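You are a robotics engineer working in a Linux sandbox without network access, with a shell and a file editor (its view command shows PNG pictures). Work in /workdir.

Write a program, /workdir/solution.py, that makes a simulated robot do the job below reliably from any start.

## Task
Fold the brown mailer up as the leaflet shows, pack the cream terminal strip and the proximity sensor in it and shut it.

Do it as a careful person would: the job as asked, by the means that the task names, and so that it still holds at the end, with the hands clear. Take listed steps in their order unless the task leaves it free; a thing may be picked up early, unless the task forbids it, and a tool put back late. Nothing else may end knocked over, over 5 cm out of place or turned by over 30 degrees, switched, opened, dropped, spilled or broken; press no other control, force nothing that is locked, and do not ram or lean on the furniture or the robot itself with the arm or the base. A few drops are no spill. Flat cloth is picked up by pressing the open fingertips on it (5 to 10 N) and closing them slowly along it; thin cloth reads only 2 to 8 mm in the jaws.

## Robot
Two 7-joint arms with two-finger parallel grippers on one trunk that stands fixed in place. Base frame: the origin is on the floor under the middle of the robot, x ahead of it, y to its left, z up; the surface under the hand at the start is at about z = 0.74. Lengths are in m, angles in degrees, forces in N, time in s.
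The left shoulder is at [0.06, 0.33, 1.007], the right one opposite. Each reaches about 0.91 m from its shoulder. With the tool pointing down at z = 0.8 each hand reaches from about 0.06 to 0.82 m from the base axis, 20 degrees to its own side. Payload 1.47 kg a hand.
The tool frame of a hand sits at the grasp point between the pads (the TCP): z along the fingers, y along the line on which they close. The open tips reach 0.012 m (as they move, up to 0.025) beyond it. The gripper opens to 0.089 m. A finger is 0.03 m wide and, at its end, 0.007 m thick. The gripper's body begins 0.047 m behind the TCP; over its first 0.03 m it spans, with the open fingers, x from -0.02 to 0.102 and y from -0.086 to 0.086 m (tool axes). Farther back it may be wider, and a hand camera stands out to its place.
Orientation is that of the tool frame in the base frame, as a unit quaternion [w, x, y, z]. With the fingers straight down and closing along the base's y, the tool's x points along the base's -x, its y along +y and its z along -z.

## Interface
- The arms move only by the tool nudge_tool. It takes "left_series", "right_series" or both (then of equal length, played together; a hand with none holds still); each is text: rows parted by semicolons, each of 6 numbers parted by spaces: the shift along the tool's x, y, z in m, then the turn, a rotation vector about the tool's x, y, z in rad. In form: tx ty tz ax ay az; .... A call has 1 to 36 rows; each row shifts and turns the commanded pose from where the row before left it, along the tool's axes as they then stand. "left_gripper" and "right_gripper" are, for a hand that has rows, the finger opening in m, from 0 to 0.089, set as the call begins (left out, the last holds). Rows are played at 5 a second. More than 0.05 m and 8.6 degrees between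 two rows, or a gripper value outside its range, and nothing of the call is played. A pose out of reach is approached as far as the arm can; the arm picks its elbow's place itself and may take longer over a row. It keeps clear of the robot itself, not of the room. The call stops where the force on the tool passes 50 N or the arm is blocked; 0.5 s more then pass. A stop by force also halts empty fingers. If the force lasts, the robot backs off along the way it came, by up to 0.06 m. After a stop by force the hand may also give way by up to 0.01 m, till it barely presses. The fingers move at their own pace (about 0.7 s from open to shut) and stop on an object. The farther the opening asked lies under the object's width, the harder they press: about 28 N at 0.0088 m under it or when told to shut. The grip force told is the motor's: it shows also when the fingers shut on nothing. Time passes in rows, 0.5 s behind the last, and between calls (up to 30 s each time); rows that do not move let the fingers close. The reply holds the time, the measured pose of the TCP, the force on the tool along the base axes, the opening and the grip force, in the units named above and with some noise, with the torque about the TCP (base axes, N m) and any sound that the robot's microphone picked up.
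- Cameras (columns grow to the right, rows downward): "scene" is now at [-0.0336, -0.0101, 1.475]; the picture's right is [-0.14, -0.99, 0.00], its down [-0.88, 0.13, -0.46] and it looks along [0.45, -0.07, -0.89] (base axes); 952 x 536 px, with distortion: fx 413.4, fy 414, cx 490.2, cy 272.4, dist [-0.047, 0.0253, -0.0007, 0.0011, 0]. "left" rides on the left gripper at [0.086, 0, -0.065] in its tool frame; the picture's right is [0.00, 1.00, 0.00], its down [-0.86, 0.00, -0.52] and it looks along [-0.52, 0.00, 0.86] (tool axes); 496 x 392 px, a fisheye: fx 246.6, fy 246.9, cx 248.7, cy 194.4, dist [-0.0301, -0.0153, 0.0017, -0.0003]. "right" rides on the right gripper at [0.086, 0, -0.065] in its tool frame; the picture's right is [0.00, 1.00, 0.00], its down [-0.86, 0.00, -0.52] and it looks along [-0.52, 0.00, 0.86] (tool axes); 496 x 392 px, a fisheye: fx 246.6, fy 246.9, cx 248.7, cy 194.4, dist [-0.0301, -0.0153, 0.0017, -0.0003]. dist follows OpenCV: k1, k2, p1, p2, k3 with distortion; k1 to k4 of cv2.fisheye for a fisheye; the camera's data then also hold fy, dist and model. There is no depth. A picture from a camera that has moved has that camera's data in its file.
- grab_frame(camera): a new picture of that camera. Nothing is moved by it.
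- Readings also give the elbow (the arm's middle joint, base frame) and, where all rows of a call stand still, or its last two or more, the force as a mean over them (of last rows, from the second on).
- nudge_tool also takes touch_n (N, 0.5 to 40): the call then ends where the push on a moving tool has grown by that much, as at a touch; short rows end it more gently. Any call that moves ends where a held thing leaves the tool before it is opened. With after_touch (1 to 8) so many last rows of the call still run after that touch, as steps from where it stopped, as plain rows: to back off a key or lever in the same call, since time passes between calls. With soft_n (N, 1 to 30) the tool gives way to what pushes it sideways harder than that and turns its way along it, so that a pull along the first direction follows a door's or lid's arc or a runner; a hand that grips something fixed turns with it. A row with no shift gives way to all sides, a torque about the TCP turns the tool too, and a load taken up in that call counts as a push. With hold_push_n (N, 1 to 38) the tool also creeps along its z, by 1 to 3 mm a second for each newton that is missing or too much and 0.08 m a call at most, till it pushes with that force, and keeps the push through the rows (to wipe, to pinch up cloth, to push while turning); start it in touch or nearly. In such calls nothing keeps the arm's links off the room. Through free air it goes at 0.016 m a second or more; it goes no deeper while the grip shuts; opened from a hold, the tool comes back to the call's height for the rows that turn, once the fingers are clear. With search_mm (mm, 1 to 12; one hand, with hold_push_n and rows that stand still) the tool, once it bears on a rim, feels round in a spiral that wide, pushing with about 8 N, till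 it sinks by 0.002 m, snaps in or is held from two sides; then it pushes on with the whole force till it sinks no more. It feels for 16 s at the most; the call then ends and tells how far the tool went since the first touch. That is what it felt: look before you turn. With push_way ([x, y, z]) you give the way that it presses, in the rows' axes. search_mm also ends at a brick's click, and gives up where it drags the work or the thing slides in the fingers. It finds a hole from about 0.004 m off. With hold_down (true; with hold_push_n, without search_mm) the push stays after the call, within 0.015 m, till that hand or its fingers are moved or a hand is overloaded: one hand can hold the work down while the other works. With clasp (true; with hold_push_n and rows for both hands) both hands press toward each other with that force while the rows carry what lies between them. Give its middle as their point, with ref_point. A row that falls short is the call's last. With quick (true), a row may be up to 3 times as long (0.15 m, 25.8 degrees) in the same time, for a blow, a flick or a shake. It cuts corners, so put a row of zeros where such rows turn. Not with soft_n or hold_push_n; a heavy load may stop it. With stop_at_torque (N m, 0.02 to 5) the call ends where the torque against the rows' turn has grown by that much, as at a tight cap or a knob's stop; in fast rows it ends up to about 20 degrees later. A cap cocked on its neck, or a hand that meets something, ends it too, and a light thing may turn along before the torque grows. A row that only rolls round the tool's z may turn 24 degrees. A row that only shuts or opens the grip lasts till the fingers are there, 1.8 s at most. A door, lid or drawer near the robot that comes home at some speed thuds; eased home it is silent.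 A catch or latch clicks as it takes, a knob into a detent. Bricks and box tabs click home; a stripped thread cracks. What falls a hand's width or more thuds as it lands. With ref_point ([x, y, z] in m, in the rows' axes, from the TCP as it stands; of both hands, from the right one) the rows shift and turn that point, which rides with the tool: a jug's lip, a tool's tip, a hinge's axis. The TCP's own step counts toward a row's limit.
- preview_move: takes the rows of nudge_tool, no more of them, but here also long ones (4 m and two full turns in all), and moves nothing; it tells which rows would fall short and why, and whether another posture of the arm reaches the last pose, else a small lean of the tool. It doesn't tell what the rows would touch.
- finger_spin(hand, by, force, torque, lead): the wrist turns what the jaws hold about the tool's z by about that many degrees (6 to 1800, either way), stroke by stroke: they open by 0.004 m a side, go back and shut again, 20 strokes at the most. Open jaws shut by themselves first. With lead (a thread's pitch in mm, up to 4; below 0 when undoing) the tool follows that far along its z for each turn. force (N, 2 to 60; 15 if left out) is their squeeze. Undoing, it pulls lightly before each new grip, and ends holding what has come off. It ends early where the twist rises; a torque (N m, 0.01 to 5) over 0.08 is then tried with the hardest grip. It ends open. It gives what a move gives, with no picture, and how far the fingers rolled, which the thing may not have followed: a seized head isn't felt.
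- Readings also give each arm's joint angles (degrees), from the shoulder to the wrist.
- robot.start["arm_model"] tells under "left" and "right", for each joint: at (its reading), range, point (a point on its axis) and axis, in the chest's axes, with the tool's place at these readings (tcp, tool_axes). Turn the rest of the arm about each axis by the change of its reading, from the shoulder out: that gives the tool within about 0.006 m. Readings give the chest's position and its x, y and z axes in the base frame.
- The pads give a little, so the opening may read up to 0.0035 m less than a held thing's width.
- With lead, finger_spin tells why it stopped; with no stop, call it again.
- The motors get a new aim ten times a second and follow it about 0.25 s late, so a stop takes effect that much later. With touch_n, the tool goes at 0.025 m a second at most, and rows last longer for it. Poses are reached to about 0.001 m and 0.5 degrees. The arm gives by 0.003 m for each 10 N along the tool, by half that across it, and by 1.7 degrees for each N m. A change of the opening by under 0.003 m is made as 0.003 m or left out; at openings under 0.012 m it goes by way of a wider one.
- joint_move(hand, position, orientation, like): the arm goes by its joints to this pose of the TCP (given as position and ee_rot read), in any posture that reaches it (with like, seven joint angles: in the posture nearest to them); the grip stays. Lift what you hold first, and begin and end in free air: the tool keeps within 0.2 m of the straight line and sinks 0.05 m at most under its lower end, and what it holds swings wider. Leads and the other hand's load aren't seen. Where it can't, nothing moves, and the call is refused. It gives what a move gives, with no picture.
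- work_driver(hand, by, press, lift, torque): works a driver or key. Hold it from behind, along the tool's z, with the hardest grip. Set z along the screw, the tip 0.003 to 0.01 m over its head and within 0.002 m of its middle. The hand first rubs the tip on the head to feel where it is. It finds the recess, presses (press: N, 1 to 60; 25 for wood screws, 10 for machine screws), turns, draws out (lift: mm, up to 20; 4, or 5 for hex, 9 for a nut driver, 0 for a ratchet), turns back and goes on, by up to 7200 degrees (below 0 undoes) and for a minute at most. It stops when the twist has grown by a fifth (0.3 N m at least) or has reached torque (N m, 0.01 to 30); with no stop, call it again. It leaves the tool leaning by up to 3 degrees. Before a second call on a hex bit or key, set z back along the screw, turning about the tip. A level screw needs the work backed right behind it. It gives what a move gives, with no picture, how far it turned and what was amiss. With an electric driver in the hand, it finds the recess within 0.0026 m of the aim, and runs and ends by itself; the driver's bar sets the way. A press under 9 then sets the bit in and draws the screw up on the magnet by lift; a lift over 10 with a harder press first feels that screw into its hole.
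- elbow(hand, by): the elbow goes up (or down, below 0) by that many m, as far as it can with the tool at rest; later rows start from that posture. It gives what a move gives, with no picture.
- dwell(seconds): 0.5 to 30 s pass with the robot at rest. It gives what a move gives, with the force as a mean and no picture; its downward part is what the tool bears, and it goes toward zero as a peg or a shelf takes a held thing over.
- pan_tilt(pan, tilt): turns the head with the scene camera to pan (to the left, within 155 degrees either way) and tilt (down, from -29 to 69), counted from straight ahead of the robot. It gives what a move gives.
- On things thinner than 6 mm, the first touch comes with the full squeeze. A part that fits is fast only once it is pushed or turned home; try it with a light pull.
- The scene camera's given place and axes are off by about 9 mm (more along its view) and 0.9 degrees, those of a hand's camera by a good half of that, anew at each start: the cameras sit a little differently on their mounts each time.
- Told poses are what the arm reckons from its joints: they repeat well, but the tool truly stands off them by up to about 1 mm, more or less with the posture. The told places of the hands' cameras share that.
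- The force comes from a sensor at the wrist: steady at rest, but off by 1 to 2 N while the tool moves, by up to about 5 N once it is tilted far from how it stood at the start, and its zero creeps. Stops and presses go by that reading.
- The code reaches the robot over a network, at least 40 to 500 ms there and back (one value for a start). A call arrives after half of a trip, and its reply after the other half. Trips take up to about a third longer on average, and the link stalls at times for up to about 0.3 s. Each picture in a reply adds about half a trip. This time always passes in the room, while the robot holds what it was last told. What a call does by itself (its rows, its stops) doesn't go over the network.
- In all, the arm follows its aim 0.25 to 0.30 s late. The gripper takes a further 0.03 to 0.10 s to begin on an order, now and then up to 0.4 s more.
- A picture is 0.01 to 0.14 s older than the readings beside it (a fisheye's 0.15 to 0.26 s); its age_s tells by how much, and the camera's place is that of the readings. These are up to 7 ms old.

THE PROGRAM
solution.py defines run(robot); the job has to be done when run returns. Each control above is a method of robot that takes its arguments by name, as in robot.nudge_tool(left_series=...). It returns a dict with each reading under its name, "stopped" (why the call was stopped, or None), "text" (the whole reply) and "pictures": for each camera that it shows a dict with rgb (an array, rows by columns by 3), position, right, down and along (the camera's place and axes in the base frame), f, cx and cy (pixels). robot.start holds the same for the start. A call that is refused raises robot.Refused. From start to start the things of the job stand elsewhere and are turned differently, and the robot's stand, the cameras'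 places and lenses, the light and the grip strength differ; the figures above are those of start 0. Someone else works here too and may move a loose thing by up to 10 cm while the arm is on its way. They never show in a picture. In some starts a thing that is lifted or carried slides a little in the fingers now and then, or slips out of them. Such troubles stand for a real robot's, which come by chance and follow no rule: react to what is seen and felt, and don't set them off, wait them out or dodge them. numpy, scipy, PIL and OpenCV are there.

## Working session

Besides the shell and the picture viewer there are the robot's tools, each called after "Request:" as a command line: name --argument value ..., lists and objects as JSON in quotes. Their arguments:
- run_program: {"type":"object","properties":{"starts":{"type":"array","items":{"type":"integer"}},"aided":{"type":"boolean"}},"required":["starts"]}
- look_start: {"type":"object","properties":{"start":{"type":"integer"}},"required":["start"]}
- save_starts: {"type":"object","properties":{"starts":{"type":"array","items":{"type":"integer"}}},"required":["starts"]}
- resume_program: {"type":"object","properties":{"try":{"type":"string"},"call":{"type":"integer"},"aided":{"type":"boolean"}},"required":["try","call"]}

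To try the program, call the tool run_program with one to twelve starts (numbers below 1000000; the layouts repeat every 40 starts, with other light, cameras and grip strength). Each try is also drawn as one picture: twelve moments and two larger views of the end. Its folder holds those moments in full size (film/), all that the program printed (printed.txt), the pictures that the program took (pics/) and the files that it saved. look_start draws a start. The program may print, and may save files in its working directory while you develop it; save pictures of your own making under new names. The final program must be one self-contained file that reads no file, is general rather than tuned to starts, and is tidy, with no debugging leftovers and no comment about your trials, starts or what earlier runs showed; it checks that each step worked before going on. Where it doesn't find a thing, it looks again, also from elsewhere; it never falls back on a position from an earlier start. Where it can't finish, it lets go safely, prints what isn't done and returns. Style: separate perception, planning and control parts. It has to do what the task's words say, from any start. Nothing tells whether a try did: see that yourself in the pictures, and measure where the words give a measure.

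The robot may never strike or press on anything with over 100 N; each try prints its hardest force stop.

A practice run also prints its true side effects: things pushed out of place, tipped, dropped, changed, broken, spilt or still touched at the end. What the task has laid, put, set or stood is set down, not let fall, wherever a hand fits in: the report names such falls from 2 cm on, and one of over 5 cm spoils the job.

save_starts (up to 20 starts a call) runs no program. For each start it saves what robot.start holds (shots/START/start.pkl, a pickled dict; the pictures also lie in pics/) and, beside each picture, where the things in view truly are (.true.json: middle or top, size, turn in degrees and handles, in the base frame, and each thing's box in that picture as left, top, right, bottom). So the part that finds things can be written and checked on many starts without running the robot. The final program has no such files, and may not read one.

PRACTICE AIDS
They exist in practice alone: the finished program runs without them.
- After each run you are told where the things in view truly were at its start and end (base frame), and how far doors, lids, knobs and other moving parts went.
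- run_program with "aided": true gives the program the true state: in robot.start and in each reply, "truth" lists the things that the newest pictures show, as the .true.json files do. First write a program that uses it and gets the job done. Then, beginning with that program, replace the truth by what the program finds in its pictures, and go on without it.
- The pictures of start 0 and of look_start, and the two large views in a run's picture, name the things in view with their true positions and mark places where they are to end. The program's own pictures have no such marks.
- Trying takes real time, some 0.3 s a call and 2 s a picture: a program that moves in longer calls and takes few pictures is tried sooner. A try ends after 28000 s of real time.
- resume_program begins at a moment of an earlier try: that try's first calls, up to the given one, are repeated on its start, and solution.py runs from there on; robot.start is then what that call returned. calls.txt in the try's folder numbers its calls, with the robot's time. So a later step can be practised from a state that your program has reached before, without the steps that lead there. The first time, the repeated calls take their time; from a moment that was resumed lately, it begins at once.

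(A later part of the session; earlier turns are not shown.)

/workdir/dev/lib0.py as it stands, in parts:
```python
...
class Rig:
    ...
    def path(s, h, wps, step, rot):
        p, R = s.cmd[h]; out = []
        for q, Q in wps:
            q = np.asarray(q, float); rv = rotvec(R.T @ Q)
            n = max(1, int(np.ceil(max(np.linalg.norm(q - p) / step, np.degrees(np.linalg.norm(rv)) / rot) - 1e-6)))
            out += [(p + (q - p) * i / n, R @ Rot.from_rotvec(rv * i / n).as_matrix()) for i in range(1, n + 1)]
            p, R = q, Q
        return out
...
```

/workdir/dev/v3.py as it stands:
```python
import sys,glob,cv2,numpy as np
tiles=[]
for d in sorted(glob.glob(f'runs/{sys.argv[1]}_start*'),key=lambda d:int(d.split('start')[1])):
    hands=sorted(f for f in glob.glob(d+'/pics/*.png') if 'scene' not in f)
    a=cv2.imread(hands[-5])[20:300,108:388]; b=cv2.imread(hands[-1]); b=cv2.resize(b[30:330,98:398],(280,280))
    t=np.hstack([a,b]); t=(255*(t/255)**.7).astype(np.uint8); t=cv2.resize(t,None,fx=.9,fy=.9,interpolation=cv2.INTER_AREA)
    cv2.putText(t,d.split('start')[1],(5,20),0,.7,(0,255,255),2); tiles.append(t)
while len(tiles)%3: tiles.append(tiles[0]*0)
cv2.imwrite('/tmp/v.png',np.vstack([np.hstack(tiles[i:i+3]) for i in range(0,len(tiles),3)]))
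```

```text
truly, at the end (base frame, m): brown mailer middle [0.502, -0.007, 0.741], turned -79.0 degrees; brown mailer left wall top middle [0.485, 0.082, 0.804], turned to 91.0 degrees (shut 90.0, open 0.0); brown mailer right wall top middle [0.52, -0.095, 0.805], turned to 85.2 degrees (shut 90.0, open 0.0); brown mailer left outer wall middle [0.484, 0.085, 0.773], turned to 89.6 degrees (shut 90.0, open 0.0); brown mailer left lid wing middle [0.488, 0.069, 0.78], turned to 103.2 degrees (shut 90.0, open 0.0); brown mailer right outer wall middle [0.52, -0.098, 0.773], turned to 89.6 degrees (shut 90.0, open 0.0); brown mailer right inner wall middle [0.519, -0.091, 0.774], turned to 94.1 degrees (shut 90.0, open 0.0); brown mailer lid middle [0.503, -0.007, 0.802], turned to 91.4 degrees (shut 90.0, open 0.0); brown mailer front wall middle [0.446, -0.018, 0.773], turned to 89.4 degrees (shut 90.0, open 0.0)
truly, parts that move: brown mailer right front ear turns from 90 (shut) to 0 (open) degrees: -0 at the start, -11.1 to 141.1 on the way, 89.5 at the end; brown mailer right outer wall turns from 90 (shut) to 0 (open) degrees: -0 at the start, -0 to 90.4 on the way, 89.6 at the end; brown mailer right wall top turns from 90 (shut) to 0 (open) degrees: 0 at the start, 0 to 97.6 on the way, 85.2 at the end; brown mailer front wall turns from 90 (shut) to 0 (open) degrees: 0 at the start, 0 to 141.8 on the way, 89.4 at the end; brown mailer right inner wall turns from 90 (shut) to 0 (open) degrees: 0 at the start, 0 to 109.5 on the way, 94.1 at the end; brown mailer right back ear turns from 90 (shut) to 0 (open) degrees: 0 at the start, -5.9 to 131.5 on the way, 89.5 at the end; brown mailer left front ear turns from 90 (shut) to 0 (open) degrees: -0 at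 the start, -11.1 to 153.4 on the way, 89.5 at the end; brown mailer left inner wall turns from 90 (shut) to 0 (open) degrees: 0 at the start, 0 to 110 on the way, 88.3 at the end
The mailer is folded, packed and shut.

start 327: the program ran to its end; ended at 935 s after 378 calls; force stops 0; side effects: none; picture: runs/086_start327/film.png
truly, at the start (base frame, m): brown mailer middle [0.429, -0.163, 0.741], turned -93.0 degrees; cream terminal strip middle [0.403, 0.159, 0.748], turned -169.0 degrees; brown mailer inside top [0.433, -0.163, 0.743], turned -93.0 degrees; proximity sensor middle [0.395, -0.49, 0.752], turned -80.0 degrees; brown mailer right inner wall middle [0.42, -0.357, 0.741], turned to 0.0 degrees (shut 90.0, open 0.0); brown mailer right wall top middle [0.421, -0.323, 0.741], turned to 0.0 degrees (shut 90.0, open 0.0); brown mailer right back ear middle [0.51, -0.282, 0.741], turned to 0.0 degrees (shut 90.0, open 0.0); brown mailer right outer wall middle [0.423, -0.288, 0.741], turned to -0.0 degrees (shut 90.0, open 0.0); brown mailer left inner wall middle [0.439, 0.031, 0.741], turned to 0.0 degrees (shut 90.0, open 0.0); brown mailer right lid wing middle [0.599, -0.277, 0.741], turned to 0.0 degrees (shut 90.0, open 0.0); brown mailer left wall top middle [0.437, -0.003, 0.741], turned to 0.0 degrees (shut 90.0, open 0.0); brown mailer left outer wall middle [0.435, -0.038, 0.741], turned to -0.0 degrees (shut 90.0, open 0.0); brown mailer left front ear middle [0.348, -0.044, 0.741], turned to -0.0 degrees (shut 90.0, open 0.0); brown mailer right front ear middle [0.337, -0.274, 0.741], turned to -0.0 degrees (shut 90.0, open 0.0); yellow cloth middle [0.566, -0.63, 0.757], its own corners [[0.667, -0.604,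 0.748], [0.646, -0.685, 0.741], [0.514, -0.665, 0.741], [0.517, -0.529, 0.741]], 29% lying open; brown mailer left back ear middle [0.521, -0.052, 0.741], turned to 0.0 degrees (shut 90.0, open 0.0)
truly, at the end (base frame, m): brown mailer middle [0.445, -0.099, 0.741], turned -82.0 degrees; grey t-shirt middle [0.607, 0.317, 0.784], its own corners (two of the hem, then the upper outer ends) [[0.616, 0.223, 0.744], [0.588, 0.327, 0.742], [0.736, 0.236, 0.752], [0.548, 0.248, 0.741]], the middle of its top edge [0.64, 0.427, 0.744], 12% lying open; brown mailer right wall top middle [0.458, -0.188, 0.805], turned to 87.3 degrees (shut 90.0, open 0.0); brown mailer left wall top middle [0.432, -0.01, 0.805], turned to 84.7 degrees (shut 90.0, open 0.0); yellow cloth middle [0.566, -0.63, 0.757], its own corners [[0.667, -0.604, 0.748], [0.646, -0.685, 0.741], [0.514, -0.665, 0.741], [0.517, -0.529, 0.741]], 29% lying open; brown mailer right outer wall middle [0.458, -0.192, 0.773], turned to 89.6 degrees (shut 90.0, open 0.0); brown mailer left outer wall middle [0.431, -0.007, 0.773], turned to 89.6 degrees (shut 90.0, open 0.0); brown mailer right inner wall middle [0.457, -0.185, 0.774], turned to 92.1 degrees (shut 90.0, open 0.0); brown mailer left inner wall middle [0.432, -0.014, 0.774], turned to 94.6 degrees (shut 90.0, open 0.0); folded grey t-shirt middle [0.454, 0.581, 0.769], turned -89.0 degrees; brown mailer lid middle [0.445, -0.099, 0.802], turned to 91.4 degrees (shut 90.0, open 0.0); brown mailer front wall middle [0.388, -0.107, 0.773], turned to 89.4 degrees (shut 90.0, open 0.0)
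truly, parts that move: brown mailer right inner wall turns from 90 (shut) to 0 (open) degrees: 0 at the start, 0 to 110.2 on the way, 92.1 at the end; brown mailer right wall top turns from 90 (shut) to 0 (open) degrees: 0 at the start, 0 to 99.6 on the way, 87.3 at the end; brown mailer right back ear turns from 90 (shut) to 0 (open) degrees: 0 at the start, -4.4 to 135.7 on the way, 89.5 at the end; brown mailer right outer wall turns from 90 (shut) to 0 (open) degrees: -0 at the start, -0 to 90.4 on the way, 89.6 at the end; brown mailer left inner wall turns from 90 (shut) to 0 (open) degrees: 0 at the start, 0 to 109.2 on the way, 94.6 at the end; brown mailer right lid wing turns from 90 (shut) to 0 (open) degrees: 0 at the start, 0 to 172 on the way, 103.2 at the end; brown mailer left wall top turns from 90 (shut) to 0 (open) degrees: 0 at the start, 0 to 99.1 on the way, 84.7 at the end; brown mailer left outer wall turns from 90 (shut) to 0 (open) degrees: -0 at the start, -0 to 90.4 on the way, 89.6 at the end
The mailer is folded, packed and shut.

start 330: the program ran to its end; ended at 1003 s after 403 calls; force stops 0; side effects: none; picture: runs/086_start330/film.png
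truly, at the start (base frame, m): brown mailer middle [0.419, -0.051, 0.741], turned -62.0 degrees; cream terminal strip middle [0.44, 0.3, 0.748], turned -123.0 degrees; brown mailer inside top [0.422, -0.05, 0.743], turned -62.0 degrees; proximity sensor middle [0.447, -0.41, 0.752], turned -116.0 degrees; brown mailer left back ear middle [0.442, 0.091, 0.741], turned to 0.0 degrees (shut 90.0, open 0.0); brown mailer left lid wing middle [0.525, 0.123, 0.741], turned to 0.0 degrees (shut 90.0, open 0.0); brown mailer left wall top middle [0.345, 0.09, 0.741], turned to 0.0 degrees (shut 90.0, open 0.0); brown mailer left outer wall middle [0.361, 0.059, 0.741], turned to -0.0 degrees (shut 90.0, open 0.0); brown mailer right front ear middle [0.395, -0.193, 0.741], turned to -0.0 degrees (shut 90.0, open 0.0); brown mailer left inner wall middle [0.329, 0.121, 0.741], turned to 0.0 degrees (shut 90.0, open 0.0); brown mailer right outer wall middle [0.477, -0.162, 0.741], turned to -0.0 degrees (shut 90.0, open 0.0); brown mailer right wall top middle [0.493, -0.193, 0.741], turned to 0.0 degrees (shut 90.0, open 0.0); brown mailer right inner wall middle [0.509, -0.223, 0.741], turned to 0.0 degrees (shut 90.0, open 0.0); brown mailer back wall middle [0.497, -0.011, 0.741], turned to -0.0 degrees (shut 90.0, open 0.0); brown mailer lid middle [0.573, 0.029, 0.741], turned to -0.0 degrees (shut 90.0, open 0.0); brown mailer front wall middle [0.341, -0.092, 0.741], turned to 0.0 degrees (shut 90.0, open 0.0)
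truly, at the end (base frame, m): brown mailer left wall top middle [0.442, 0.1, 0.805], turned to 87.5 degrees (shut 90.0, open 0.0); grey t-shirt middle [0.657, 0.417, 0.784], its own corners (two of the hem, then the upper outer ends) [[0.666, 0.323, 0.744], [0.638, 0.428, 0.742], [0.786, 0.337, 0.752], [0.597, 0.348, 0.741]], the middle of its top edge [0.689, 0.528, 0.744], 12% lying open; brown mailer right wall top middle [0.477, -0.077, 0.805], turned to 87.3 degrees (shut 90.0, open 0.0); brown mailer left outer wall middle [0.441, 0.104, 0.773], turned to 89.6 degrees (shut 90.0, open 0.0); brown mailer left inner wall middle [0.443, 0.097, 0.774], turned to 91.9 degrees (shut 90.0, open 0.0); brown mailer right outer wall middle [0.478, -0.08, 0.773], turned to 89.6 degrees (shut 90.0, open 0.0); brown mailer right inner wall middle [0.476, -0.073, 0.774], turned to 92.1 degrees (shut 90.0, open 0.0); yellow cloth middle [0.616, -0.529, 0.757], its own corners [[0.717, -0.504, 0.748], [0.697, -0.584, 0.741], [0.564, -0.565, 0.741], [0.567, -0.429, 0.741]], 29% lying open; brown mailer lid middle [0.46, 0.012, 0.802], turned to 91.4 degrees (shut 90.0, open 0.0); folded grey t-shirt middle [0.503, 0.681, 0.769], turned -89.0 degrees; brown mailer front wall middle [0.404, 0.001, 0.773], turned to 89.4 degrees (shut 90.0, open 0.0)
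truly, parts that move: brown mailer left back ear turns from 90 (shut) to 0 (open) degrees: 0 at the start, -4.7 to 140.8 on the way, 89.5 at the end; brown mailer left lid wing turns from 90 (shut) to 0 (open) degrees: 0 at the start, -7.4 to 172 on the way, 103.2 at the end; brown mailer left wall top turns from 90 (shut) to 0 (open) degrees: 0 at the start, 0 to 99.4 on the way, 87.5 at the end; brown mailer left outer wall turns from 90 (shut) to 0 (open) degrees: -0 at the start, -0 to 90.4 on the way, 89.6 at the end; brown mailer right front ear turns from 90 (shut) to 0 (open) degrees: -0 at the start, -12.6 to 144.7 on the way, 89.5 at the end; brown mailer left inner wall turns from 90 (shut) to 0 (open) degrees: 0 at the start, 0 to 109.7 on the way, 91.9 at the end; brown mailer right outer wall turns from 90 (shut) to 0 (open) degrees: -0 at the start, -0 to 90.4 on the way, 89.6 at the end; brown mailer right wall top turns from 90 (shut) to 0 (open) degrees: 0 at the start, 0 to 99.1 on the way, 87.3 at the end
The mailer is folded, packed and shut.

start 338: the program ran to its end; ended at 903 s after 372 calls; force stops 0; side effects: none; picture: runs/086_start338/film.png
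truly, at the start (base frame, m): brown mailer middle [0.469, -0.058, 0.741], turned -87.0 degrees; cream terminal strip middle [0.524, 0.341, 0.748], turned 124.0 degrees; brown mailer inside top [0.473, -0.058, 0.743], turned -87.0 degrees; proximity sensor middle [0.516, -0.356, 0.752], turned -99.0 degrees; brown mailer left inner wall middle [0.46, 0.136, 0.741], turned to 0.0 degrees (shut 90.0, open 0.0); brown mailer left wall top middle [0.461, 0.101, 0.741], turned to 0.0 degrees (shut 90.0, open 0.0); brown mailer left outer wall middle [0.463, 0.067, 0.741], turned to -0.0 degrees (shut 90.0, open 0.0); brown mailer left front ear middle [0.377, 0.052, 0.741], turned to -0.0 degrees (shut 90.0, open 0.0); brown mailer left back ear middle [0.55, 0.061, 0.741], turned to 0.0 degrees (shut 90.0, open 0.0); brown mailer front wall middle [0.382, -0.063, 0.741], turned to 0.0 degrees (shut 90.0, open 0.0); brown mailer left lid wing middle [0.639, 0.055, 0.741], turned to 0.0 degrees (shut 90.0, open 0.0); brown mailer back wall middle [0.557, -0.054, 0.741], turned to -0.0 degrees (shut 90.0, open 0.0); brown mailer right inner wall middle [0.479, -0.252, 0.741], turned to 0.0 degrees (shut 90.0, open 0.0); brown mailer right wall top middle [0.477, -0.218, 0.741], turned to 0.0 degrees (shut 90.0, open 0.0); yellow cloth middle [0.666, -0.479, 0.757], its own corners [[0.767, -0.454, 0.748], [0.746, -0.534, 0.741], [0.614, -0.515, 0.741], [0.617, -0.379, 0.741]], 29% lying open; brown mailer right back ear middle [0.561, -0.169, 0.741], turned to 0.0 degrees (shut 90.0, open 0.0)
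truly, at the end (base frame, m): brown mailer middle [0.452, 0.028, 0.741], turned -80.0 degrees; brown mailer left wall top middle [0.437, 0.117, 0.805], turned to 88.1 degrees (shut 90.0, open 0.0); brown mailer right wall top middle [0.467, -0.06, 0.805], turned to 83.1 degrees (shut 90.0, open 0.0); brown mailer left outer wall middle [0.436, 0.121, 0.773], turned to 89.6 degrees (shut 90.0, open 0.0); brown mailer right outer wall middle [0.468, -0.064, 0.773], turned to 89.6 degrees (shut 90.0, open 0.0); brown mailer left inner wall middle [0.438, 0.114, 0.774], turned to 91.2 degrees (shut 90.0, open 0.0); brown mailer right inner wall middle [0.467, -0.057, 0.774], turned to 96.2 degrees (shut 90.0, open 0.0); grey t-shirt middle [0.707, 0.467, 0.784], its own corners (two of the hem, then the upper outer ends) [[0.716, 0.373, 0.744], [0.688, 0.478, 0.742], [0.836, 0.387, 0.752], [0.647, 0.398, 0.741]], the middle of its top edge [0.739, 0.578, 0.744], 12% lying open; yellow cloth middle [0.666, -0.479, 0.757], its own corners [[0.767, -0.454, 0.748], [0.746, -0.534, 0.741], [0.614, -0.515, 0.741], [0.617, -0.379, 0.741]], 29% lying open; brown mailer lid middle [0.453, 0.029, 0.802], turned to 91.4 degrees (shut 90.0, open 0.0); brown mailer front wall middle [0.396, 0.019, 0.773], turned to 89.4 degrees (shut 90.0, open 0.0)
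truly, parts that move: brown mailer left inner wall turns from 90 (shut) to 0 (open) degrees: 0 at the start, 0 to 108.4 on the way, 91.2 at the end; brown mailer left wall top turns from 90 (shut) to 0 (open) degrees: 0 at the start, 0 to 98.9 on the way, 88.1 at the end; brown mailer left outer wall turns from 90 (shut) to 0 (open) degrees: -0 at the start, -0 to 90.4 on the way, 89.6 at the end; brown mailer left front ear turns from 90 (shut) to 0 (open) degrees: -0 at the start, -13.3 to 143.8 on the way, 89.5 at the end; brown mailer left back ear turns from 90 (shut) to 0 (open) degrees: 0 at the start, -3.8 to 135.9 on the way, 89.5 at the end; brown mailer front wall turns from 90 (shut) to 0 (open) degrees: 0 at the start, 0 to 142.8 on the way, 89.4 at the end; brown mailer left lid wing turns from 90 (shut) to 0 (open) degrees: 0 at the start, 0 to 172 on the way, 103.2 at the end; brown mailer back wall turns from 90 (shut) to 0 (open) degrees: -0 at the start, -0 to 137.2 on the way, 91 at the end
The mailer is folded, packed and shut.

start 345: the program ran to its end; ended at 1052 s after 372 calls; force stops 0; side effects: none; picture: runs/086_start345/film.png
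truly, at the start (base frame, m): brown mailer middle [0.43, -0.07, 0.741], turned -88.0 degrees; cream terminal strip middle [0.479, 0.3, 0.748], turned -92.0 degrees; brown mailer inside top [0.434, -0.07, 0.743], turned -88.0 degrees; proximity sensor middle [0.46, -0.33, 0.752], turned -90.0 degrees; brown mailer left inner wall middle [0.422, 0.124, 0.741], turned to 0.0 degrees (shut 90.0, open 0.0); brown mailer left wall top middle [0.424, 0.09, 0.741], turned to 0.0 degrees (shut 90.0, open 0.0); brown mailer left outer wall middle [0.425, 0.055, 0.741], turned to -0.0 degrees (shut 90.0, open 0.0); brown mailer left back ear middle [0.512, 0.048, 0.741], turned to 0.0 degrees (shut 90.0, open 0.0); brown mailer left front ear middle [0.339, 0.042, 0.741], turned to -0.0 degrees (shut 90.0, open 0.0); brown mailer right outer wall middle [0.434, -0.195, 0.741], turned to -0.0 degrees (shut 90.0, open 0.0); brown mailer right wall top middle [0.436, -0.23, 0.741], turned to 0.0 degrees (shut 90.0, open 0.0); brown mailer right inner wall middle [0.437, -0.264, 0.741], turned to 0.0 degrees (shut 90.0, open 0.0); brown mailer right front ear middle [0.347, -0.188, 0.741], turned to -0.0 degrees (shut 90.0, open 0.0); brown mailer left lid wing middle [0.6, 0.042, 0.741], turned to 0.0 degrees (shut 90.0, open 0.0); brown mailer right back ear middle [0.521, -0.181, 0.741], turned to 0.0 degrees (shut 90.0, open 0.0); brown mailer front wall middle [0.342, -0.073, 0.741], turned to 0.0 degrees (shut 90.0, open 0.0)
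truly, at the end (base frame, m): brown mailer left wall top middle [0.464, 0.101, 0.805], turned to 86.4 degrees (shut 90.0, open 0.0); brown mailer right wall top middle [0.493, -0.077, 0.805], turned to 85.2 degrees (shut 90.0, open 0.0); grey t-shirt middle [0.657, 0.467, 0.784], its own corners (two of the hem, then the upper outer ends) [[0.666, 0.373, 0.744], [0.638, 0.478, 0.742], [0.786, 0.387, 0.752], [0.597, 0.398, 0.741]], the middle of its top edge [0.689, 0.578, 0.744], 12% lying open; brown mailer left outer wall middle [0.464, 0.104, 0.773], turned to 89.6 degrees (shut 90.0, open 0.0); brown mailer left inner wall middle [0.465, 0.097, 0.774], turned to 93.0 degrees (shut 90.0, open 0.0); brown mailer right outer wall middle [0.494, -0.08, 0.773], turned to 89.6 degrees (shut 90.0, open 0.0); brown mailer right inner wall middle [0.493, -0.073, 0.774], turned to 94.2 degrees (shut 90.0, open 0.0); yellow cloth middle [0.616, -0.479, 0.757], its own corners [[0.717, -0.454, 0.748], [0.696, -0.534, 0.741], [0.564, -0.515, 0.741], [0.567, -0.379, 0.741]], 29% lying open; brown mailer lid middle [0.479, 0.012, 0.802], turned to 91.4 degrees (shut 90.0, open 0.0); brown mailer front wall middle [0.423, 0.003, 0.773], turned to 89.4 degrees (shut 90.0, open 0.0)
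truly, parts that move: brown mailer left inner wall turns from 90 (shut) to 0 (open) degrees: 0 at the start, 0 to 105.4 on the way, 93 at the end; brown mailer left wall top turns from 90 (shut) to 0 (open) degrees: 0 at the start, 0 to 99.4 on the way, 86.4 at the end; brown mailer left outer wall turns from 90 (shut) to 0 (open) degrees: -0 at the start, -0 to 90.4 on the way, 89.6 at the end; brown mailer left back ear turns from 90 (shut) to 0 (open) degrees: 0 at the start, -3.9 to 136.7 on the way, 89.5 at the end; brown mailer left front ear turns from 90 (shut) to 0 (open) degrees: -0 at the start, -10.3 to 147.6 on the way, 89.5 at the end; brown mailer right outer wall turns from 90 (shut) to 0 (open) degrees: -0 at the start, -2.4 to 90.4 on the way, 89.6 at the end; brown mailer right wall top turns from 90 (shut) to 0 (open) degrees: 0 at the start, 0 to 98.6 on the way, 85.2 at the end; brown mailer right inner wall turns from 90 (shut) to 0 (open) degrees: 0 at the start, 0 to 107.3 on the way, 94.2 at the end
The mailer is folded, packed and shut.

start 349: the program ran to its end; ended at 1046 s after 392 calls; force stops 0; side effects: none; picture: runs/086_start349/film.png
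truly, at the start (base frame, m): brown mailer middle [0.575, -0.038, 0.741], turned -97.0 degrees; cream terminal strip middle [0.591, 0.305, 0.748], turned -43.0 degrees; brown mailer inside top [0.579, -0.038, 0.743], turned -97.0 degrees; proximity sensor middle [0.59, -0.335, 0.752], turned -76.0 degrees; brown mailer right front ear middle [0.475, -0.141, 0.741], turned to -0.0 degrees (shut 90.0, open 0.0); brown mailer left front ear middle [0.504, 0.087, 0.741], turned to -0.0 degrees (shut 90.0, open 0.0); brown mailer right wall top middle [0.555, -0.196, 0.741], turned to 0.0 degrees (shut 90.0, open 0.0); brown mailer right inner wall middle [0.551, -0.23, 0.741], turned to 0.0 degrees (shut 90.0, open 0.0); brown mailer right outer wall middle [0.56, -0.162, 0.741], turned to -0.0 degrees (shut 90.0, open 0.0); brown mailer left wall top middle [0.596, 0.121, 0.741], turned to 0.0 degrees (shut 90.0, open 0.0); brown mailer left outer wall middle [0.591, 0.086, 0.741], turned to -0.0 degrees (shut 90.0, open 0.0); brown mailer front wall middle [0.488, -0.027, 0.741], turned to 0.0 degrees (shut 90.0, open 0.0); brown mailer left inner wall middle [0.6, 0.155, 0.741], turned to 0.0 degrees (shut 90.0, open 0.0); brown mailer right back ear middle [0.647, -0.163, 0.741], turned to 0.0 degrees (shut 90.0, open 0.0); brown mailer left back ear middle [0.676, 0.065, 0.741], turned to 0.0 degrees (shut 90.0, open 0.0); brown mailer back wall middle [0.663, -0.049, 0.741], turned to -0.0 degrees (shut 90.0, open 0.0)
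truly, at the end (base frame, m): brown mailer middle [0.498, -0.002, 0.741], turned -81.0 degrees; brown mailer left wall top middle [0.484, 0.087, 0.805], turned to 85.3 degrees (shut 90.0, open 0.0); brown mailer right wall top middle [0.511, -0.092, 0.805], turned to 81.6 degrees (shut 90.0, open 0.0); brown mailer left outer wall middle [0.484, 0.09, 0.773], turned to 89.6 degrees (shut 90.0, open 0.0); brown mailer left inner wall middle [0.485, 0.083, 0.774], turned to 94.0 degrees (shut 90.0, open 0.0); brown mailer left lid wing middle [0.487, 0.074, 0.78], turned to 103.2 degrees (shut 90.0, open 0.0); brown mailer right outer wall middle [0.511, -0.095, 0.773], turned to 89.6 degrees (shut 90.0, open 0.0); brown mailer right inner wall middle [0.51, -0.088, 0.775], turned to 97.6 degrees (shut 90.0, open 0.0); brown mailer lid middle [0.498, -0.002, 0.802], turned to 91.5 degrees (shut 90.0, open 0.0); brown mailer front wall middle [0.441, -0.011, 0.773], turned to 89.4 degrees (shut 90.0, open 0.0)
truly, parts that move: brown mailer right front ear turns from 90 (shut) to 0 (open) degrees: -0 at the start, -12.1 to 148.1 on the way, 89.5 at the end; brown mailer left front ear turns from 90 (shut) to 0 (open) degrees: -0 at the start, -12.1 to 148.2 on the way, 89.5 at the end; brown mailer right wall top turns from 90 (shut) to 0 (open) degrees: 0 at the start, 0 to 98.8 on the way, 81.6 at the end; brown mailer right inner wall turns from 90 (shut) to 0 (open) degrees: 0 at the start, 0 to 109.2 on the way, 97.6 at the end; brown mailer right outer wall turns from 90 (shut) to 0 (open) degrees: -0 at the start, -0 to 90.4 on the way, 89.6 at the end; brown mailer left wall top turns from 90 (shut) to 0 (open) degrees: 0 at the start, 0 to 99.4 on the way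, 85.3 at the end; brown mailer left outer wall turns from 90 (shut) to 0 (open) degrees: -0 at the start, -0 to 90.4 on the way, 89.6 at the end; brown mailer front wall turns from 90 (shut) to 0 (open) degrees: 0 at the start, 0 to 142.2 on the way, 89.4 at the end
The mailer is folded, packed and shut.

start 352: the program ran to its end; ended at 969 s after 372 calls; force stops 0; side effects: none; picture: runs/086_start352/film.png
truly, at the start (base frame, m): brown mailer middle [0.348, -0.097, 0.741], turned -70.0 degrees; cream terminal strip middle [0.343, 0.212, 0.748], turned -74.0 degrees; brown mailer inside top [0.352, -0.096, 0.743], turned -70.0 degrees; proximity sensor middle [0.338, -0.369, 0.752], turned -81.0 degrees; brown mailer right inner wall middle [0.415, -0.28, 0.741], turned to 0.0 degrees (shut 90.0, open 0.0); brown mailer right wall top middle [0.403, -0.247, 0.741], turned to 0.0 degrees (shut 90.0, open 0.0); yellow cloth middle [0.516, -0.53, 0.757], its own corners [[0.617, -0.504, 0.748], [0.596, -0.585, 0.741], [0.464, -0.565, 0.741], [0.467, -0.429, 0.741]], 29% lying open; brown mailer left back ear middle [0.39, 0.04, 0.741], turned to 0.0 degrees (shut 90.0, open 0.0); brown mailer right outer wall middle [0.391, -0.215, 0.741], turned to -0.0 degrees (shut 90.0, open 0.0); brown mailer left outer wall middle [0.306, 0.02, 0.741], turned to -0.0 degrees (shut 90.0, open 0.0); brown mailer right front ear middle [0.306, -0.235, 0.741], turned to -0.0 degrees (shut 90.0, open 0.0); brown mailer left lid wing middle [0.477, 0.061, 0.741], turned to 0.0 degrees (shut 90.0, open 0.0); brown mailer left wall top middle [0.294, 0.053, 0.741], turned to 0.0 degrees (shut 90.0, open 0.0); brown mailer back wall middle [0.431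, -0.067, 0.741], turned to -0.0 degrees (shut 90.0, open 0.0); brown mailer left inner wall middle [0.282, 0.085, 0.741], turned to 0.0 degrees (shut 90.0, open 0.0); brown mailer right back ear middle [0.469, -0.176, 0.741], turned to 0.0 degrees (shut 90.0, open 0.0)
truly, at the end (base frame, m): yellow cloth middle [0.516, -0.53, 0.757], its own corners [[0.617, -0.504, 0.748], [0.596, -0.585, 0.741], [0.464, -0.565, 0.741], [0.467, -0.429, 0.741]], 29% lying open; grey t-shirt middle [0.557, 0.417, 0.784], its own corners (two of the hem, then the upper outer ends) [[0.566, 0.323, 0.744], [0.538, 0.427, 0.742], [0.686, 0.336, 0.752], [0.498, 0.348, 0.741]], the middle of its top edge [0.59, 0.527, 0.744], 12% lying open; brown mailer right wall top middle [0.424, -0.163, 0.805], turned to 90.2 degrees (shut 90.0, open 0.0); brown mailer left wall top middle [0.426, 0.017, 0.805], turned to 90.4 degrees (shut 90.0, open 0.0); brown mailer right outer wall middle [0.424, -0.167, 0.773], turned to 89.6 degrees (shut 90.0, open 0.0); brown mailer left outer wall middle [0.426, 0.02, 0.773], turned to 89.6 degrees (shut 90.0, open 0.0); brown mailer right inner wall middle [0.424, -0.16, 0.774], turned to 89.2 degrees (shut 90.0, open 0.0); brown mailer left inner wall middle [0.426, 0.013, 0.773], turned to 88.9 degrees (shut 90.0, open 0.0); brown mailer lid middle [0.425, -0.073, 0.802], turned to 91.4 degrees (shut 90.0, open 0.0)
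truly, parts that move: brown mailer right inner wall turns from 90 (shut) to 0 (open) degrees: 0 at the start, 0 to 109 on the way, 89.2 at the end; brown mailer right wall top turns from 90 (shut) to 0 (open) degrees: 0 at the start, 0 to 99.5 on the way, 90.2 at the end; brown mailer left back ear turns from 90 (shut) to 0 (open) degrees: 0 at the start, -4.9 to 137 on the way, 89.5 at the end; brown mailer right outer wall turns from 90 (shut) to 0 (open) degrees: -0 at the start, -0 to 90.4 on the way, 89.6 at the end; brown mailer left outer wall turns from 90 (shut) to 0 (open) degrees: -0 at the start, -0 to 90.4 on the way, 89.6 at the end; brown mailer right front ear turns from 90 (shut) to 0 (open) degrees: -0 at the start, -12.3 to 145.9 on the way, 89.5 at the end; brown mailer left lid wing turns from 90 (shut) to 0 (open) degrees: 0 at the start, 0 to 172 on the way, 103.2 at the end; brown mailer left wall top turns from 90 (shut) to 0 (open) degrees: 0 at the start, 0 to 98.7 on the way, 90.4 at the end
The mailer is folded, packed and shut.
```

```bash
cd /workdir; cmp solution.py dev/final_v5.py && echo same; python3 dev/v3.py 086; cat dev/v4.py
```

```text
same
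import sys,glob,cv2,numpy as np,os
rows=[]
for s in sys.argv[2:]:
    d=f'runs/{sys.argv[1]}_start{s}'
    hands=sorted(f for f in glob.glob(d+'/pics/*.png') if 'scene' not in f)[8:-4]
    t=[]
    for f in hands[:10]:
        a=cv2.resize(cv2.imread(f)[:,52:444],(160,160),interpolation=cv2.INTER_AREA); a=(255*(a/255)**.7).astype(np.uint8)
        cv2.putText(a,s+' '+os.path.basename(f)[:5],(3,14),0,.45,(0,255,255),1); t.append(a)
    while len(t)<10: t.append(t[0]*0)
    rows.append(np.hstack(t))
cv2.imwrite('/tmp/v.png',np.vstack(rows))
```

View /tmp/v.png

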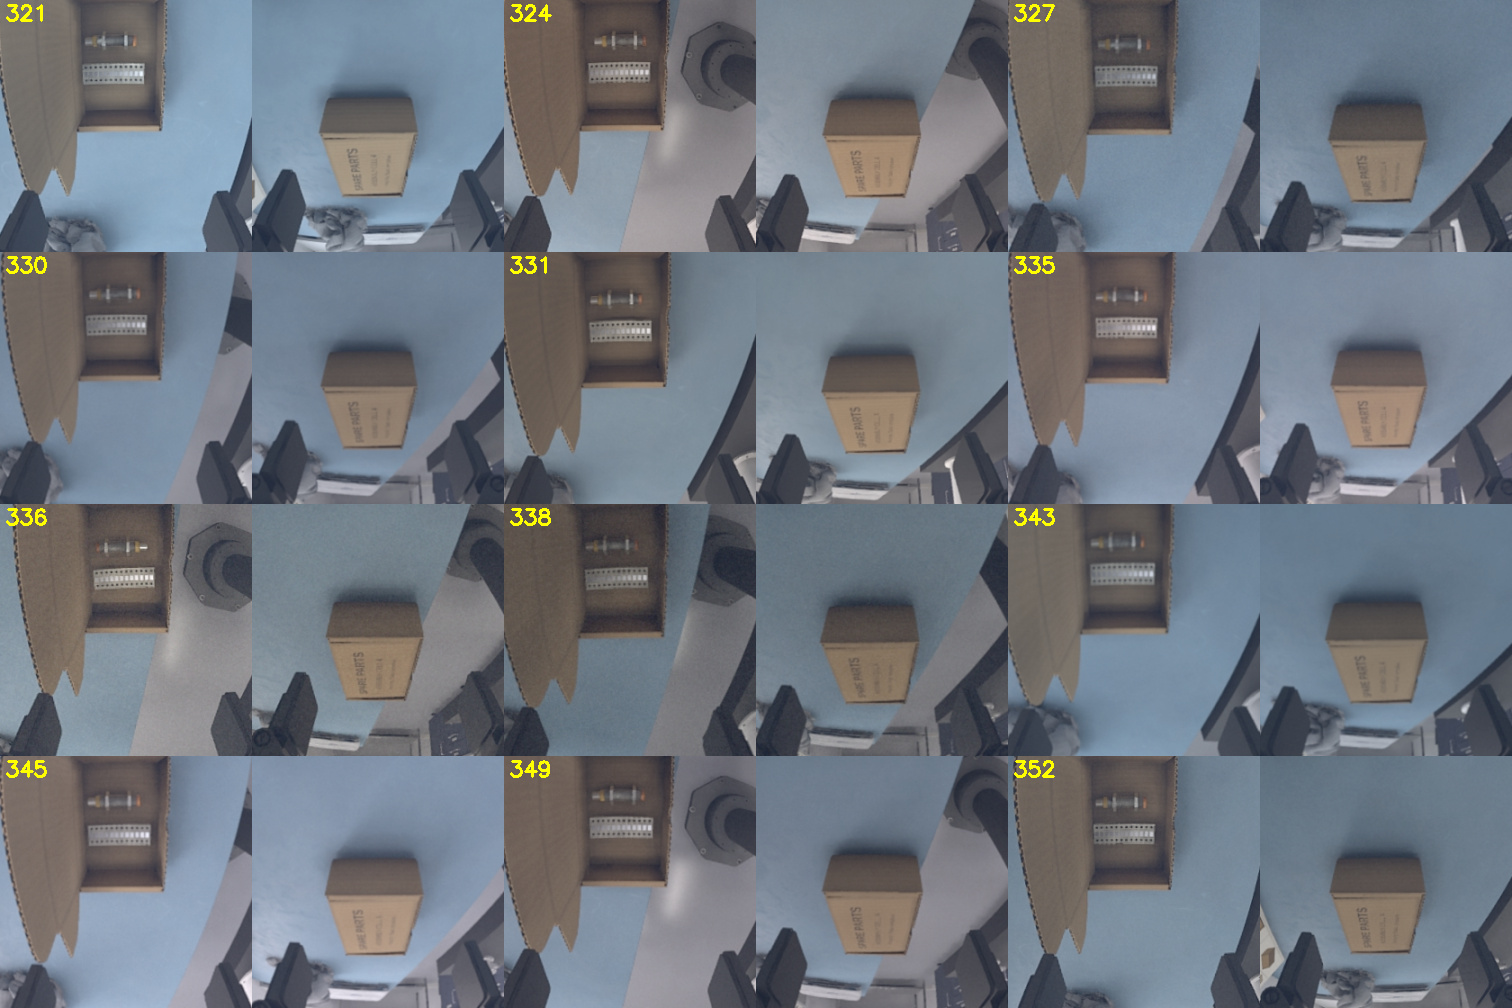

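```bash
cd /workdir; python3 dev/v4.py 086 324 330 331 349 327 343; for s in 335 324 330 331 349; do echo -n "$s: "; ls runs/086_start$s/pics/*.png | sed 's|.*/||; s/_scene.png/s/; s/_left.png/L/; s/_right.png/R/' | tail -n +13 | tr '\n' ' '; echo; done
```

```text
335: 047s 052s 093s 095R 100s 104s 120s 122L 128s 132s 148s 155s 159s 175s 179s 186s 226s 230s 264s 265s 266s 267s 272L 277s 279L 286s 293L 295s 296s 301R 306s 308R 315s 322R 324s 329s 333s 350s 366s 370s 374s 391s 398s 400L 402R 403s 405L 407R 
324: 047s 053s 058s 064s 069s 074s 113s 115L 120s 124s 138s 140L 147s 151s 167s 174s 178s 194s 198s 205s 245s 249s 281s 282s 283s 284s 289L 294s 296L 303s 310L 312s 313s 318R 323s 325R 332s 339R 341s 346s 350s 367s 382s 386s 390s 408s 415s 417L 419R 420s 422L 424R 
330: 046s 051s 092s 094R 099s 103s 119s 121L 127s 131s 147s 154s 158s 175s 179s 186s 226s 230s 268s 269s 270s 271s 276L 281s 283L 290s 297L 299s 300s 306R 314s 321R 323s 324s 329R 334s 336R 343s 350R 352s 357s 361s 378s 393s 397s 401s 419s 427s 429L 431R 432s 434L 436R 
331: 045s 050s 091s 093R 099s 103s 118s 120L 126s 130s 147s 156s 160s 176s 180s 187s 225s 229s 262s 263s 264s 265s 270L 275s 277L 284s 291L 293s 294s 299R 304s 306R 313s 320R 322s 323s 328R 335s 342R 344s 345s 350R 355s 357R 364s 371R 373s 374s 379R 385s 387R 394s 401R 403s 408s 412s 429s 444s 448s 452s 471s 478s 480L 482R 483s 485L 487R 
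349: 048s 053s 094s 096L 101s 105s 120s 122L 130s 134s 151s 158s 162s 178s 182s 189s 227s 231s 264s 265s 266s 267s 272L 277s 279L 286s 293L 295s 296s 301R 308s 315R 317s 318s 323R 328s 330R 337s 344R 346s 351s 355s 372s 387s 391s 395s 413s 420s 422L 424R 425s 427L 429R 
```

View /tmp/v.png

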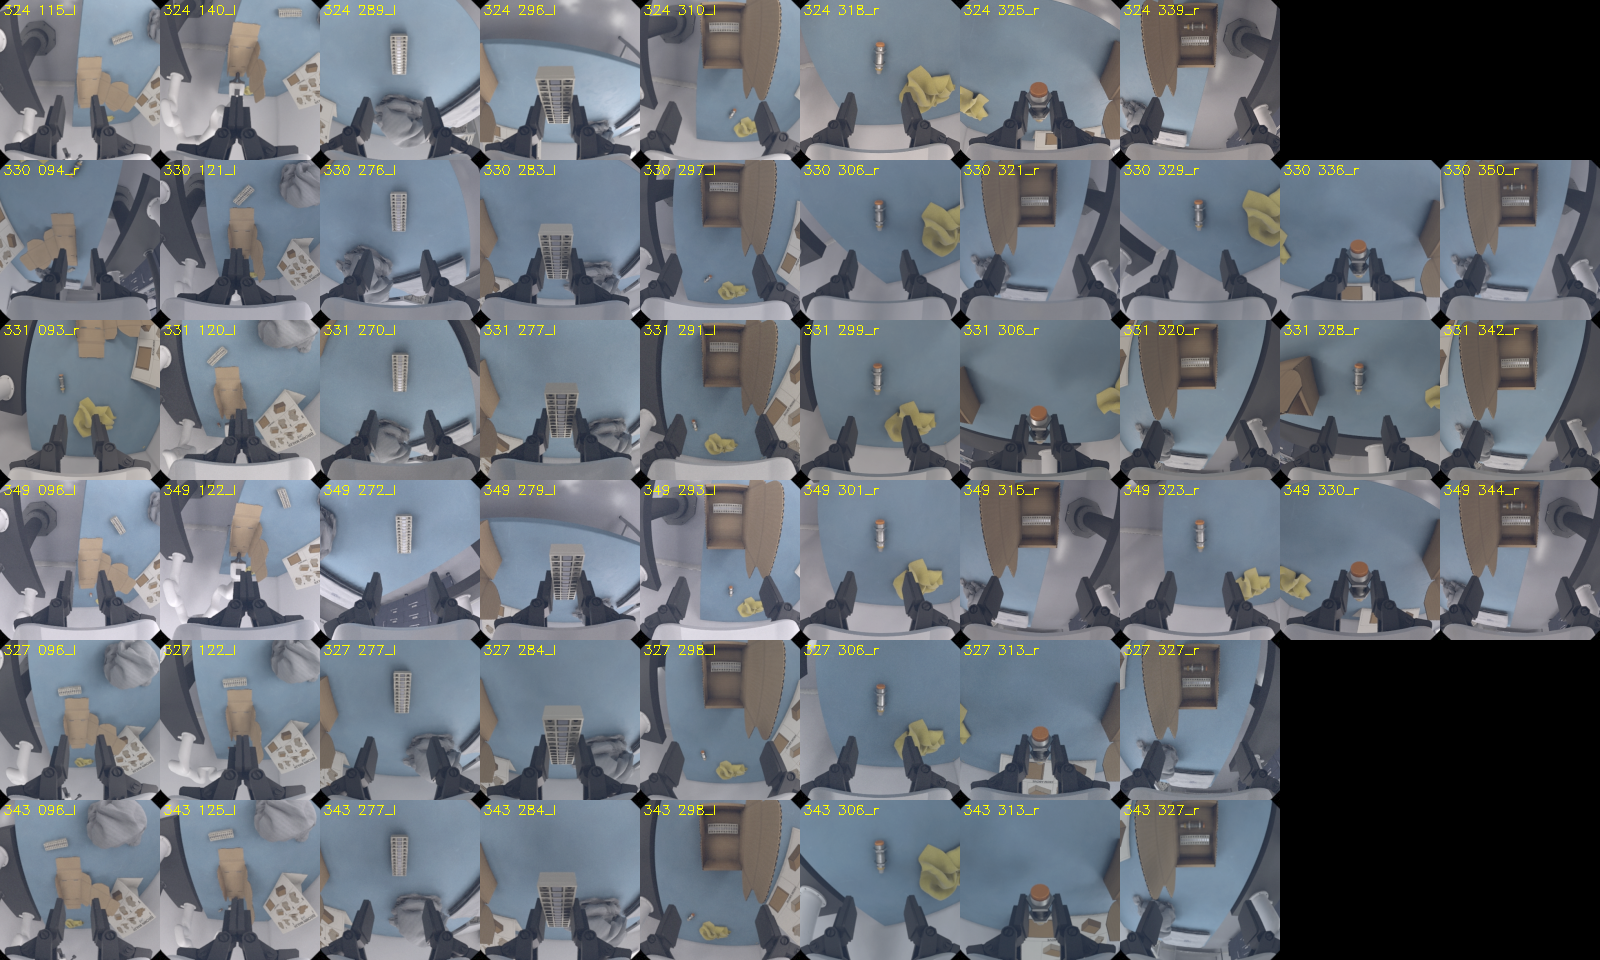

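```bash
cd /workdir; f(){ awk -v a=$2 -v b=$3 '$1+0>=a-3 && $1+0<=b-3' runs/086_start$1/calls.txt | cut -c1-150; }; head -c 400 runs/086_start330/calls.txt; echo; echo == 330; f 330 306 316; echo == 349; f 349 301 310; echo == 331; f 331 328 337; for s in 321 324 327 330 331 335 336 338 343 345 349 352; do echo -n "$s:$(grep -c 'left the tool' runs/086_start$s/calls.txt)/$(grep -c thud runs/086_start$s/calls.txt) "; done
```

```text
1 0.9 s nudge_tool
2 3.0 s nudge_tool
3 3.9 s nudge_tool
4 5.6 s nudge_tool
5 6.8 s pan_tilt
6 6.9 s grab_frame
7 8.6 s nudge_tool
8 9.7 s nudge_tool
9 9.8 s grab_frame
10 11.4 s joint_move
11 12.5 s nudge_tool
12 15.6 s nudge_tool
13 16.8 s dwell
14 16.9 s grab_frame
15 20.7 s nudge_tool
16 21.8 s dwell
17 22.0 s grab_frame
18 25.0 s nudge_tool
19 26.1 s dwell
20 26.2 s grab_frame
21 29.6 s nudge
== 330
303 756.3 s grab_frame
304 760.5 s nudge_tool
305 768.5 s nudge_tool
306 769.8 s nudge_tool
307 772.5 s nudge_tool
308 774.5 s nudge_tool
309 777.2 s nudge_tool
310 777.4 s grab_frame
311 778.6 s nudge_tool
312 779.5 s nudge_tool
313 785.0 s joint_move
== 349
298 805.9 s nudge_tool
299 808.7 s nudge_tool
300 809.0 s grab_frame
301 810.4 s nudge_tool
302 811.4 s nudge_tool
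303 817.2 s joint_move
304 818.9 s nudge_tool
305 822.1 s nudge_tool
306 823.4 s dwell
307 823.7 s grab_frame
== 331
325 767.1 s grab_frame
326 768.5 s nudge_tool
327 776.3 s nudge_tool
328 777.5 s nudge_tool
329 778.6 s nudge_tool
330 781.6 s nudge_tool
331 783.6 s nudge_tool
332 783.6 s grab_frame
333 784.7 s nudge_tool
334 785.5 s nudge_tool
321:0/0 324:0/0 327:0/0 330:0/0 331:0/0 335:0/0 336:0/0 338:0/0 343:0/0 345:0/0 349:0/0 352:0/0 
```

```bash
cd /workdir; python3 - <<'E'
import cv2,numpy as np
R=[(330,(300,314,324)),(349,(296,308,318)),(331,(323,335,345)),(331,(364,374,394)),(324,(47,53,58))]
T=[]
for s,ns in R:
    row=[]
    for n in ns:
        a=cv2.imread(f'runs/086_start{s}/pics/{n:03d}_scene.png')[150:400,330:830].copy()
        cv2.putText(a,f'{s} {n}',(5,18),0,.6,(0,255,255),2); row.append(a)
    T.append(np.hstack(row))
cv2.imwrite('/tmp/v.png',np.vstack(T))
E
```

```text
(no output)
```

View /tmp/v.png

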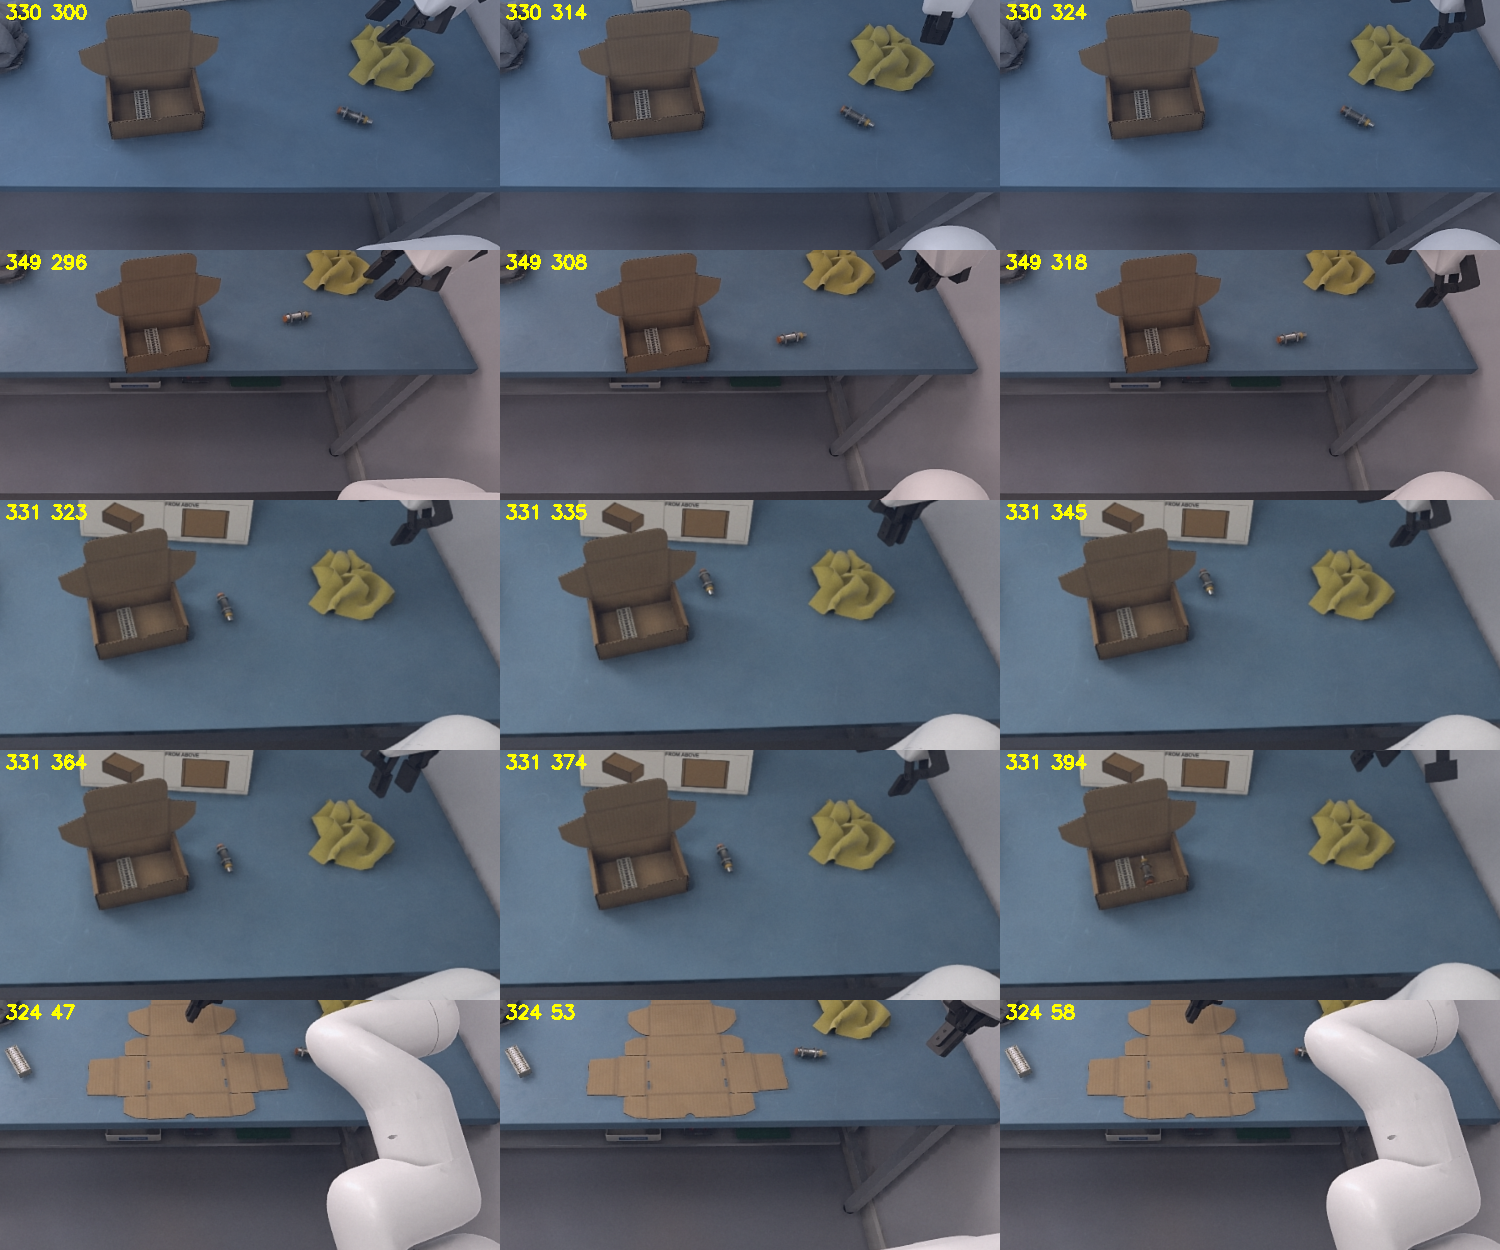

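```bash
cd /workdir; python3 - <<'E'
import glob,os
def seq(s,a,b):
    L=[l.split() for l in open(f'runs/086_start{s}/calls.txt')]
    P=sorted(os.path.basename(f) for f in glob.glob(f'runs/086_start{s}/pics/*.png'))[3:]
    G=[i for i,l in enumerate(L) if l[3]=='grab_frame']; assert len(G)==len(P),(len(G),len(P))
    i,j=(G[[int(p[:3]) for p in P].index(n)] for n in (a,b))
    print(s,a,b,'calls',L[i][0],'|',' '.join('%s %.1f'%(L[k][3][:4],float(L[k][1])-float(L[k-1][1])) for k in range(i+1,j+1)))
seq(335,301,306); seq(330,306,314); seq(349,301,308); seq(331,328,335); seq(331,306,313); seq(331,357,364); seq(335,47,52); seq(324,47,53); seq(324,53,58); seq(324,58,64); seq(324,64,69); seq(324,69,74)
E
```

```text
335 301 306 calls 266 | nudg 1.4 nudg 5.4 nudg 1.5 nudg 6.2 grab 0.3
330 306 314 calls 273 | nudg 1.4 nudg 5.3 nudg 1.5 nudg 1.3 nudg 1.3 nudg 2.9 nudg 1.1 grab 0.2
349 301 308 calls 264 | nudg 1.6 nudg 5.4 nudg 1.8 nudg 1.5 nudg 3.4 nudg 1.9 grab 0.3
331 328 335 calls 296 | nudg 1.2 nudg 5.2 nudg 1.4 nudg 1.2 nudg 3.1 nudg 1.9 grab 0.1
331 306 313 calls 274 | nudg 1.4 nudg 7.8 nudg 1.2 nudg 1.2 nudg 3.2 nudg 1.7 grab 0.1
331 357 364 calls 325 | nudg 1.4 nudg 7.8 nudg 1.2 nudg 1.1 nudg 3.0 nudg 2.0 grab 0.0
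335 47 52 calls 38 | nudg 2.7 nudg 2.2 nudg 1.8 grab 0.2
324 47 53 calls 38 | nudg 1.8 nudg 2.2 nudg 1.7 nudg 3.2 grab 0.1
324 53 58 calls 43 | join 6.1 nudg 1.0 nudg 3.7 grab 0.1
324 58 64 calls 47 | nudg 1.7 nudg 2.3 nudg 1.5 nudg 3.4 grab 0.1
324 64 69 calls 52 | join 4.4 nudg 1.1 nudg 4.4 grab 0.1
324 69 74 calls 56 | nudg 2.0 nudg 2.7 nudg 1.6 grab 0.1
```

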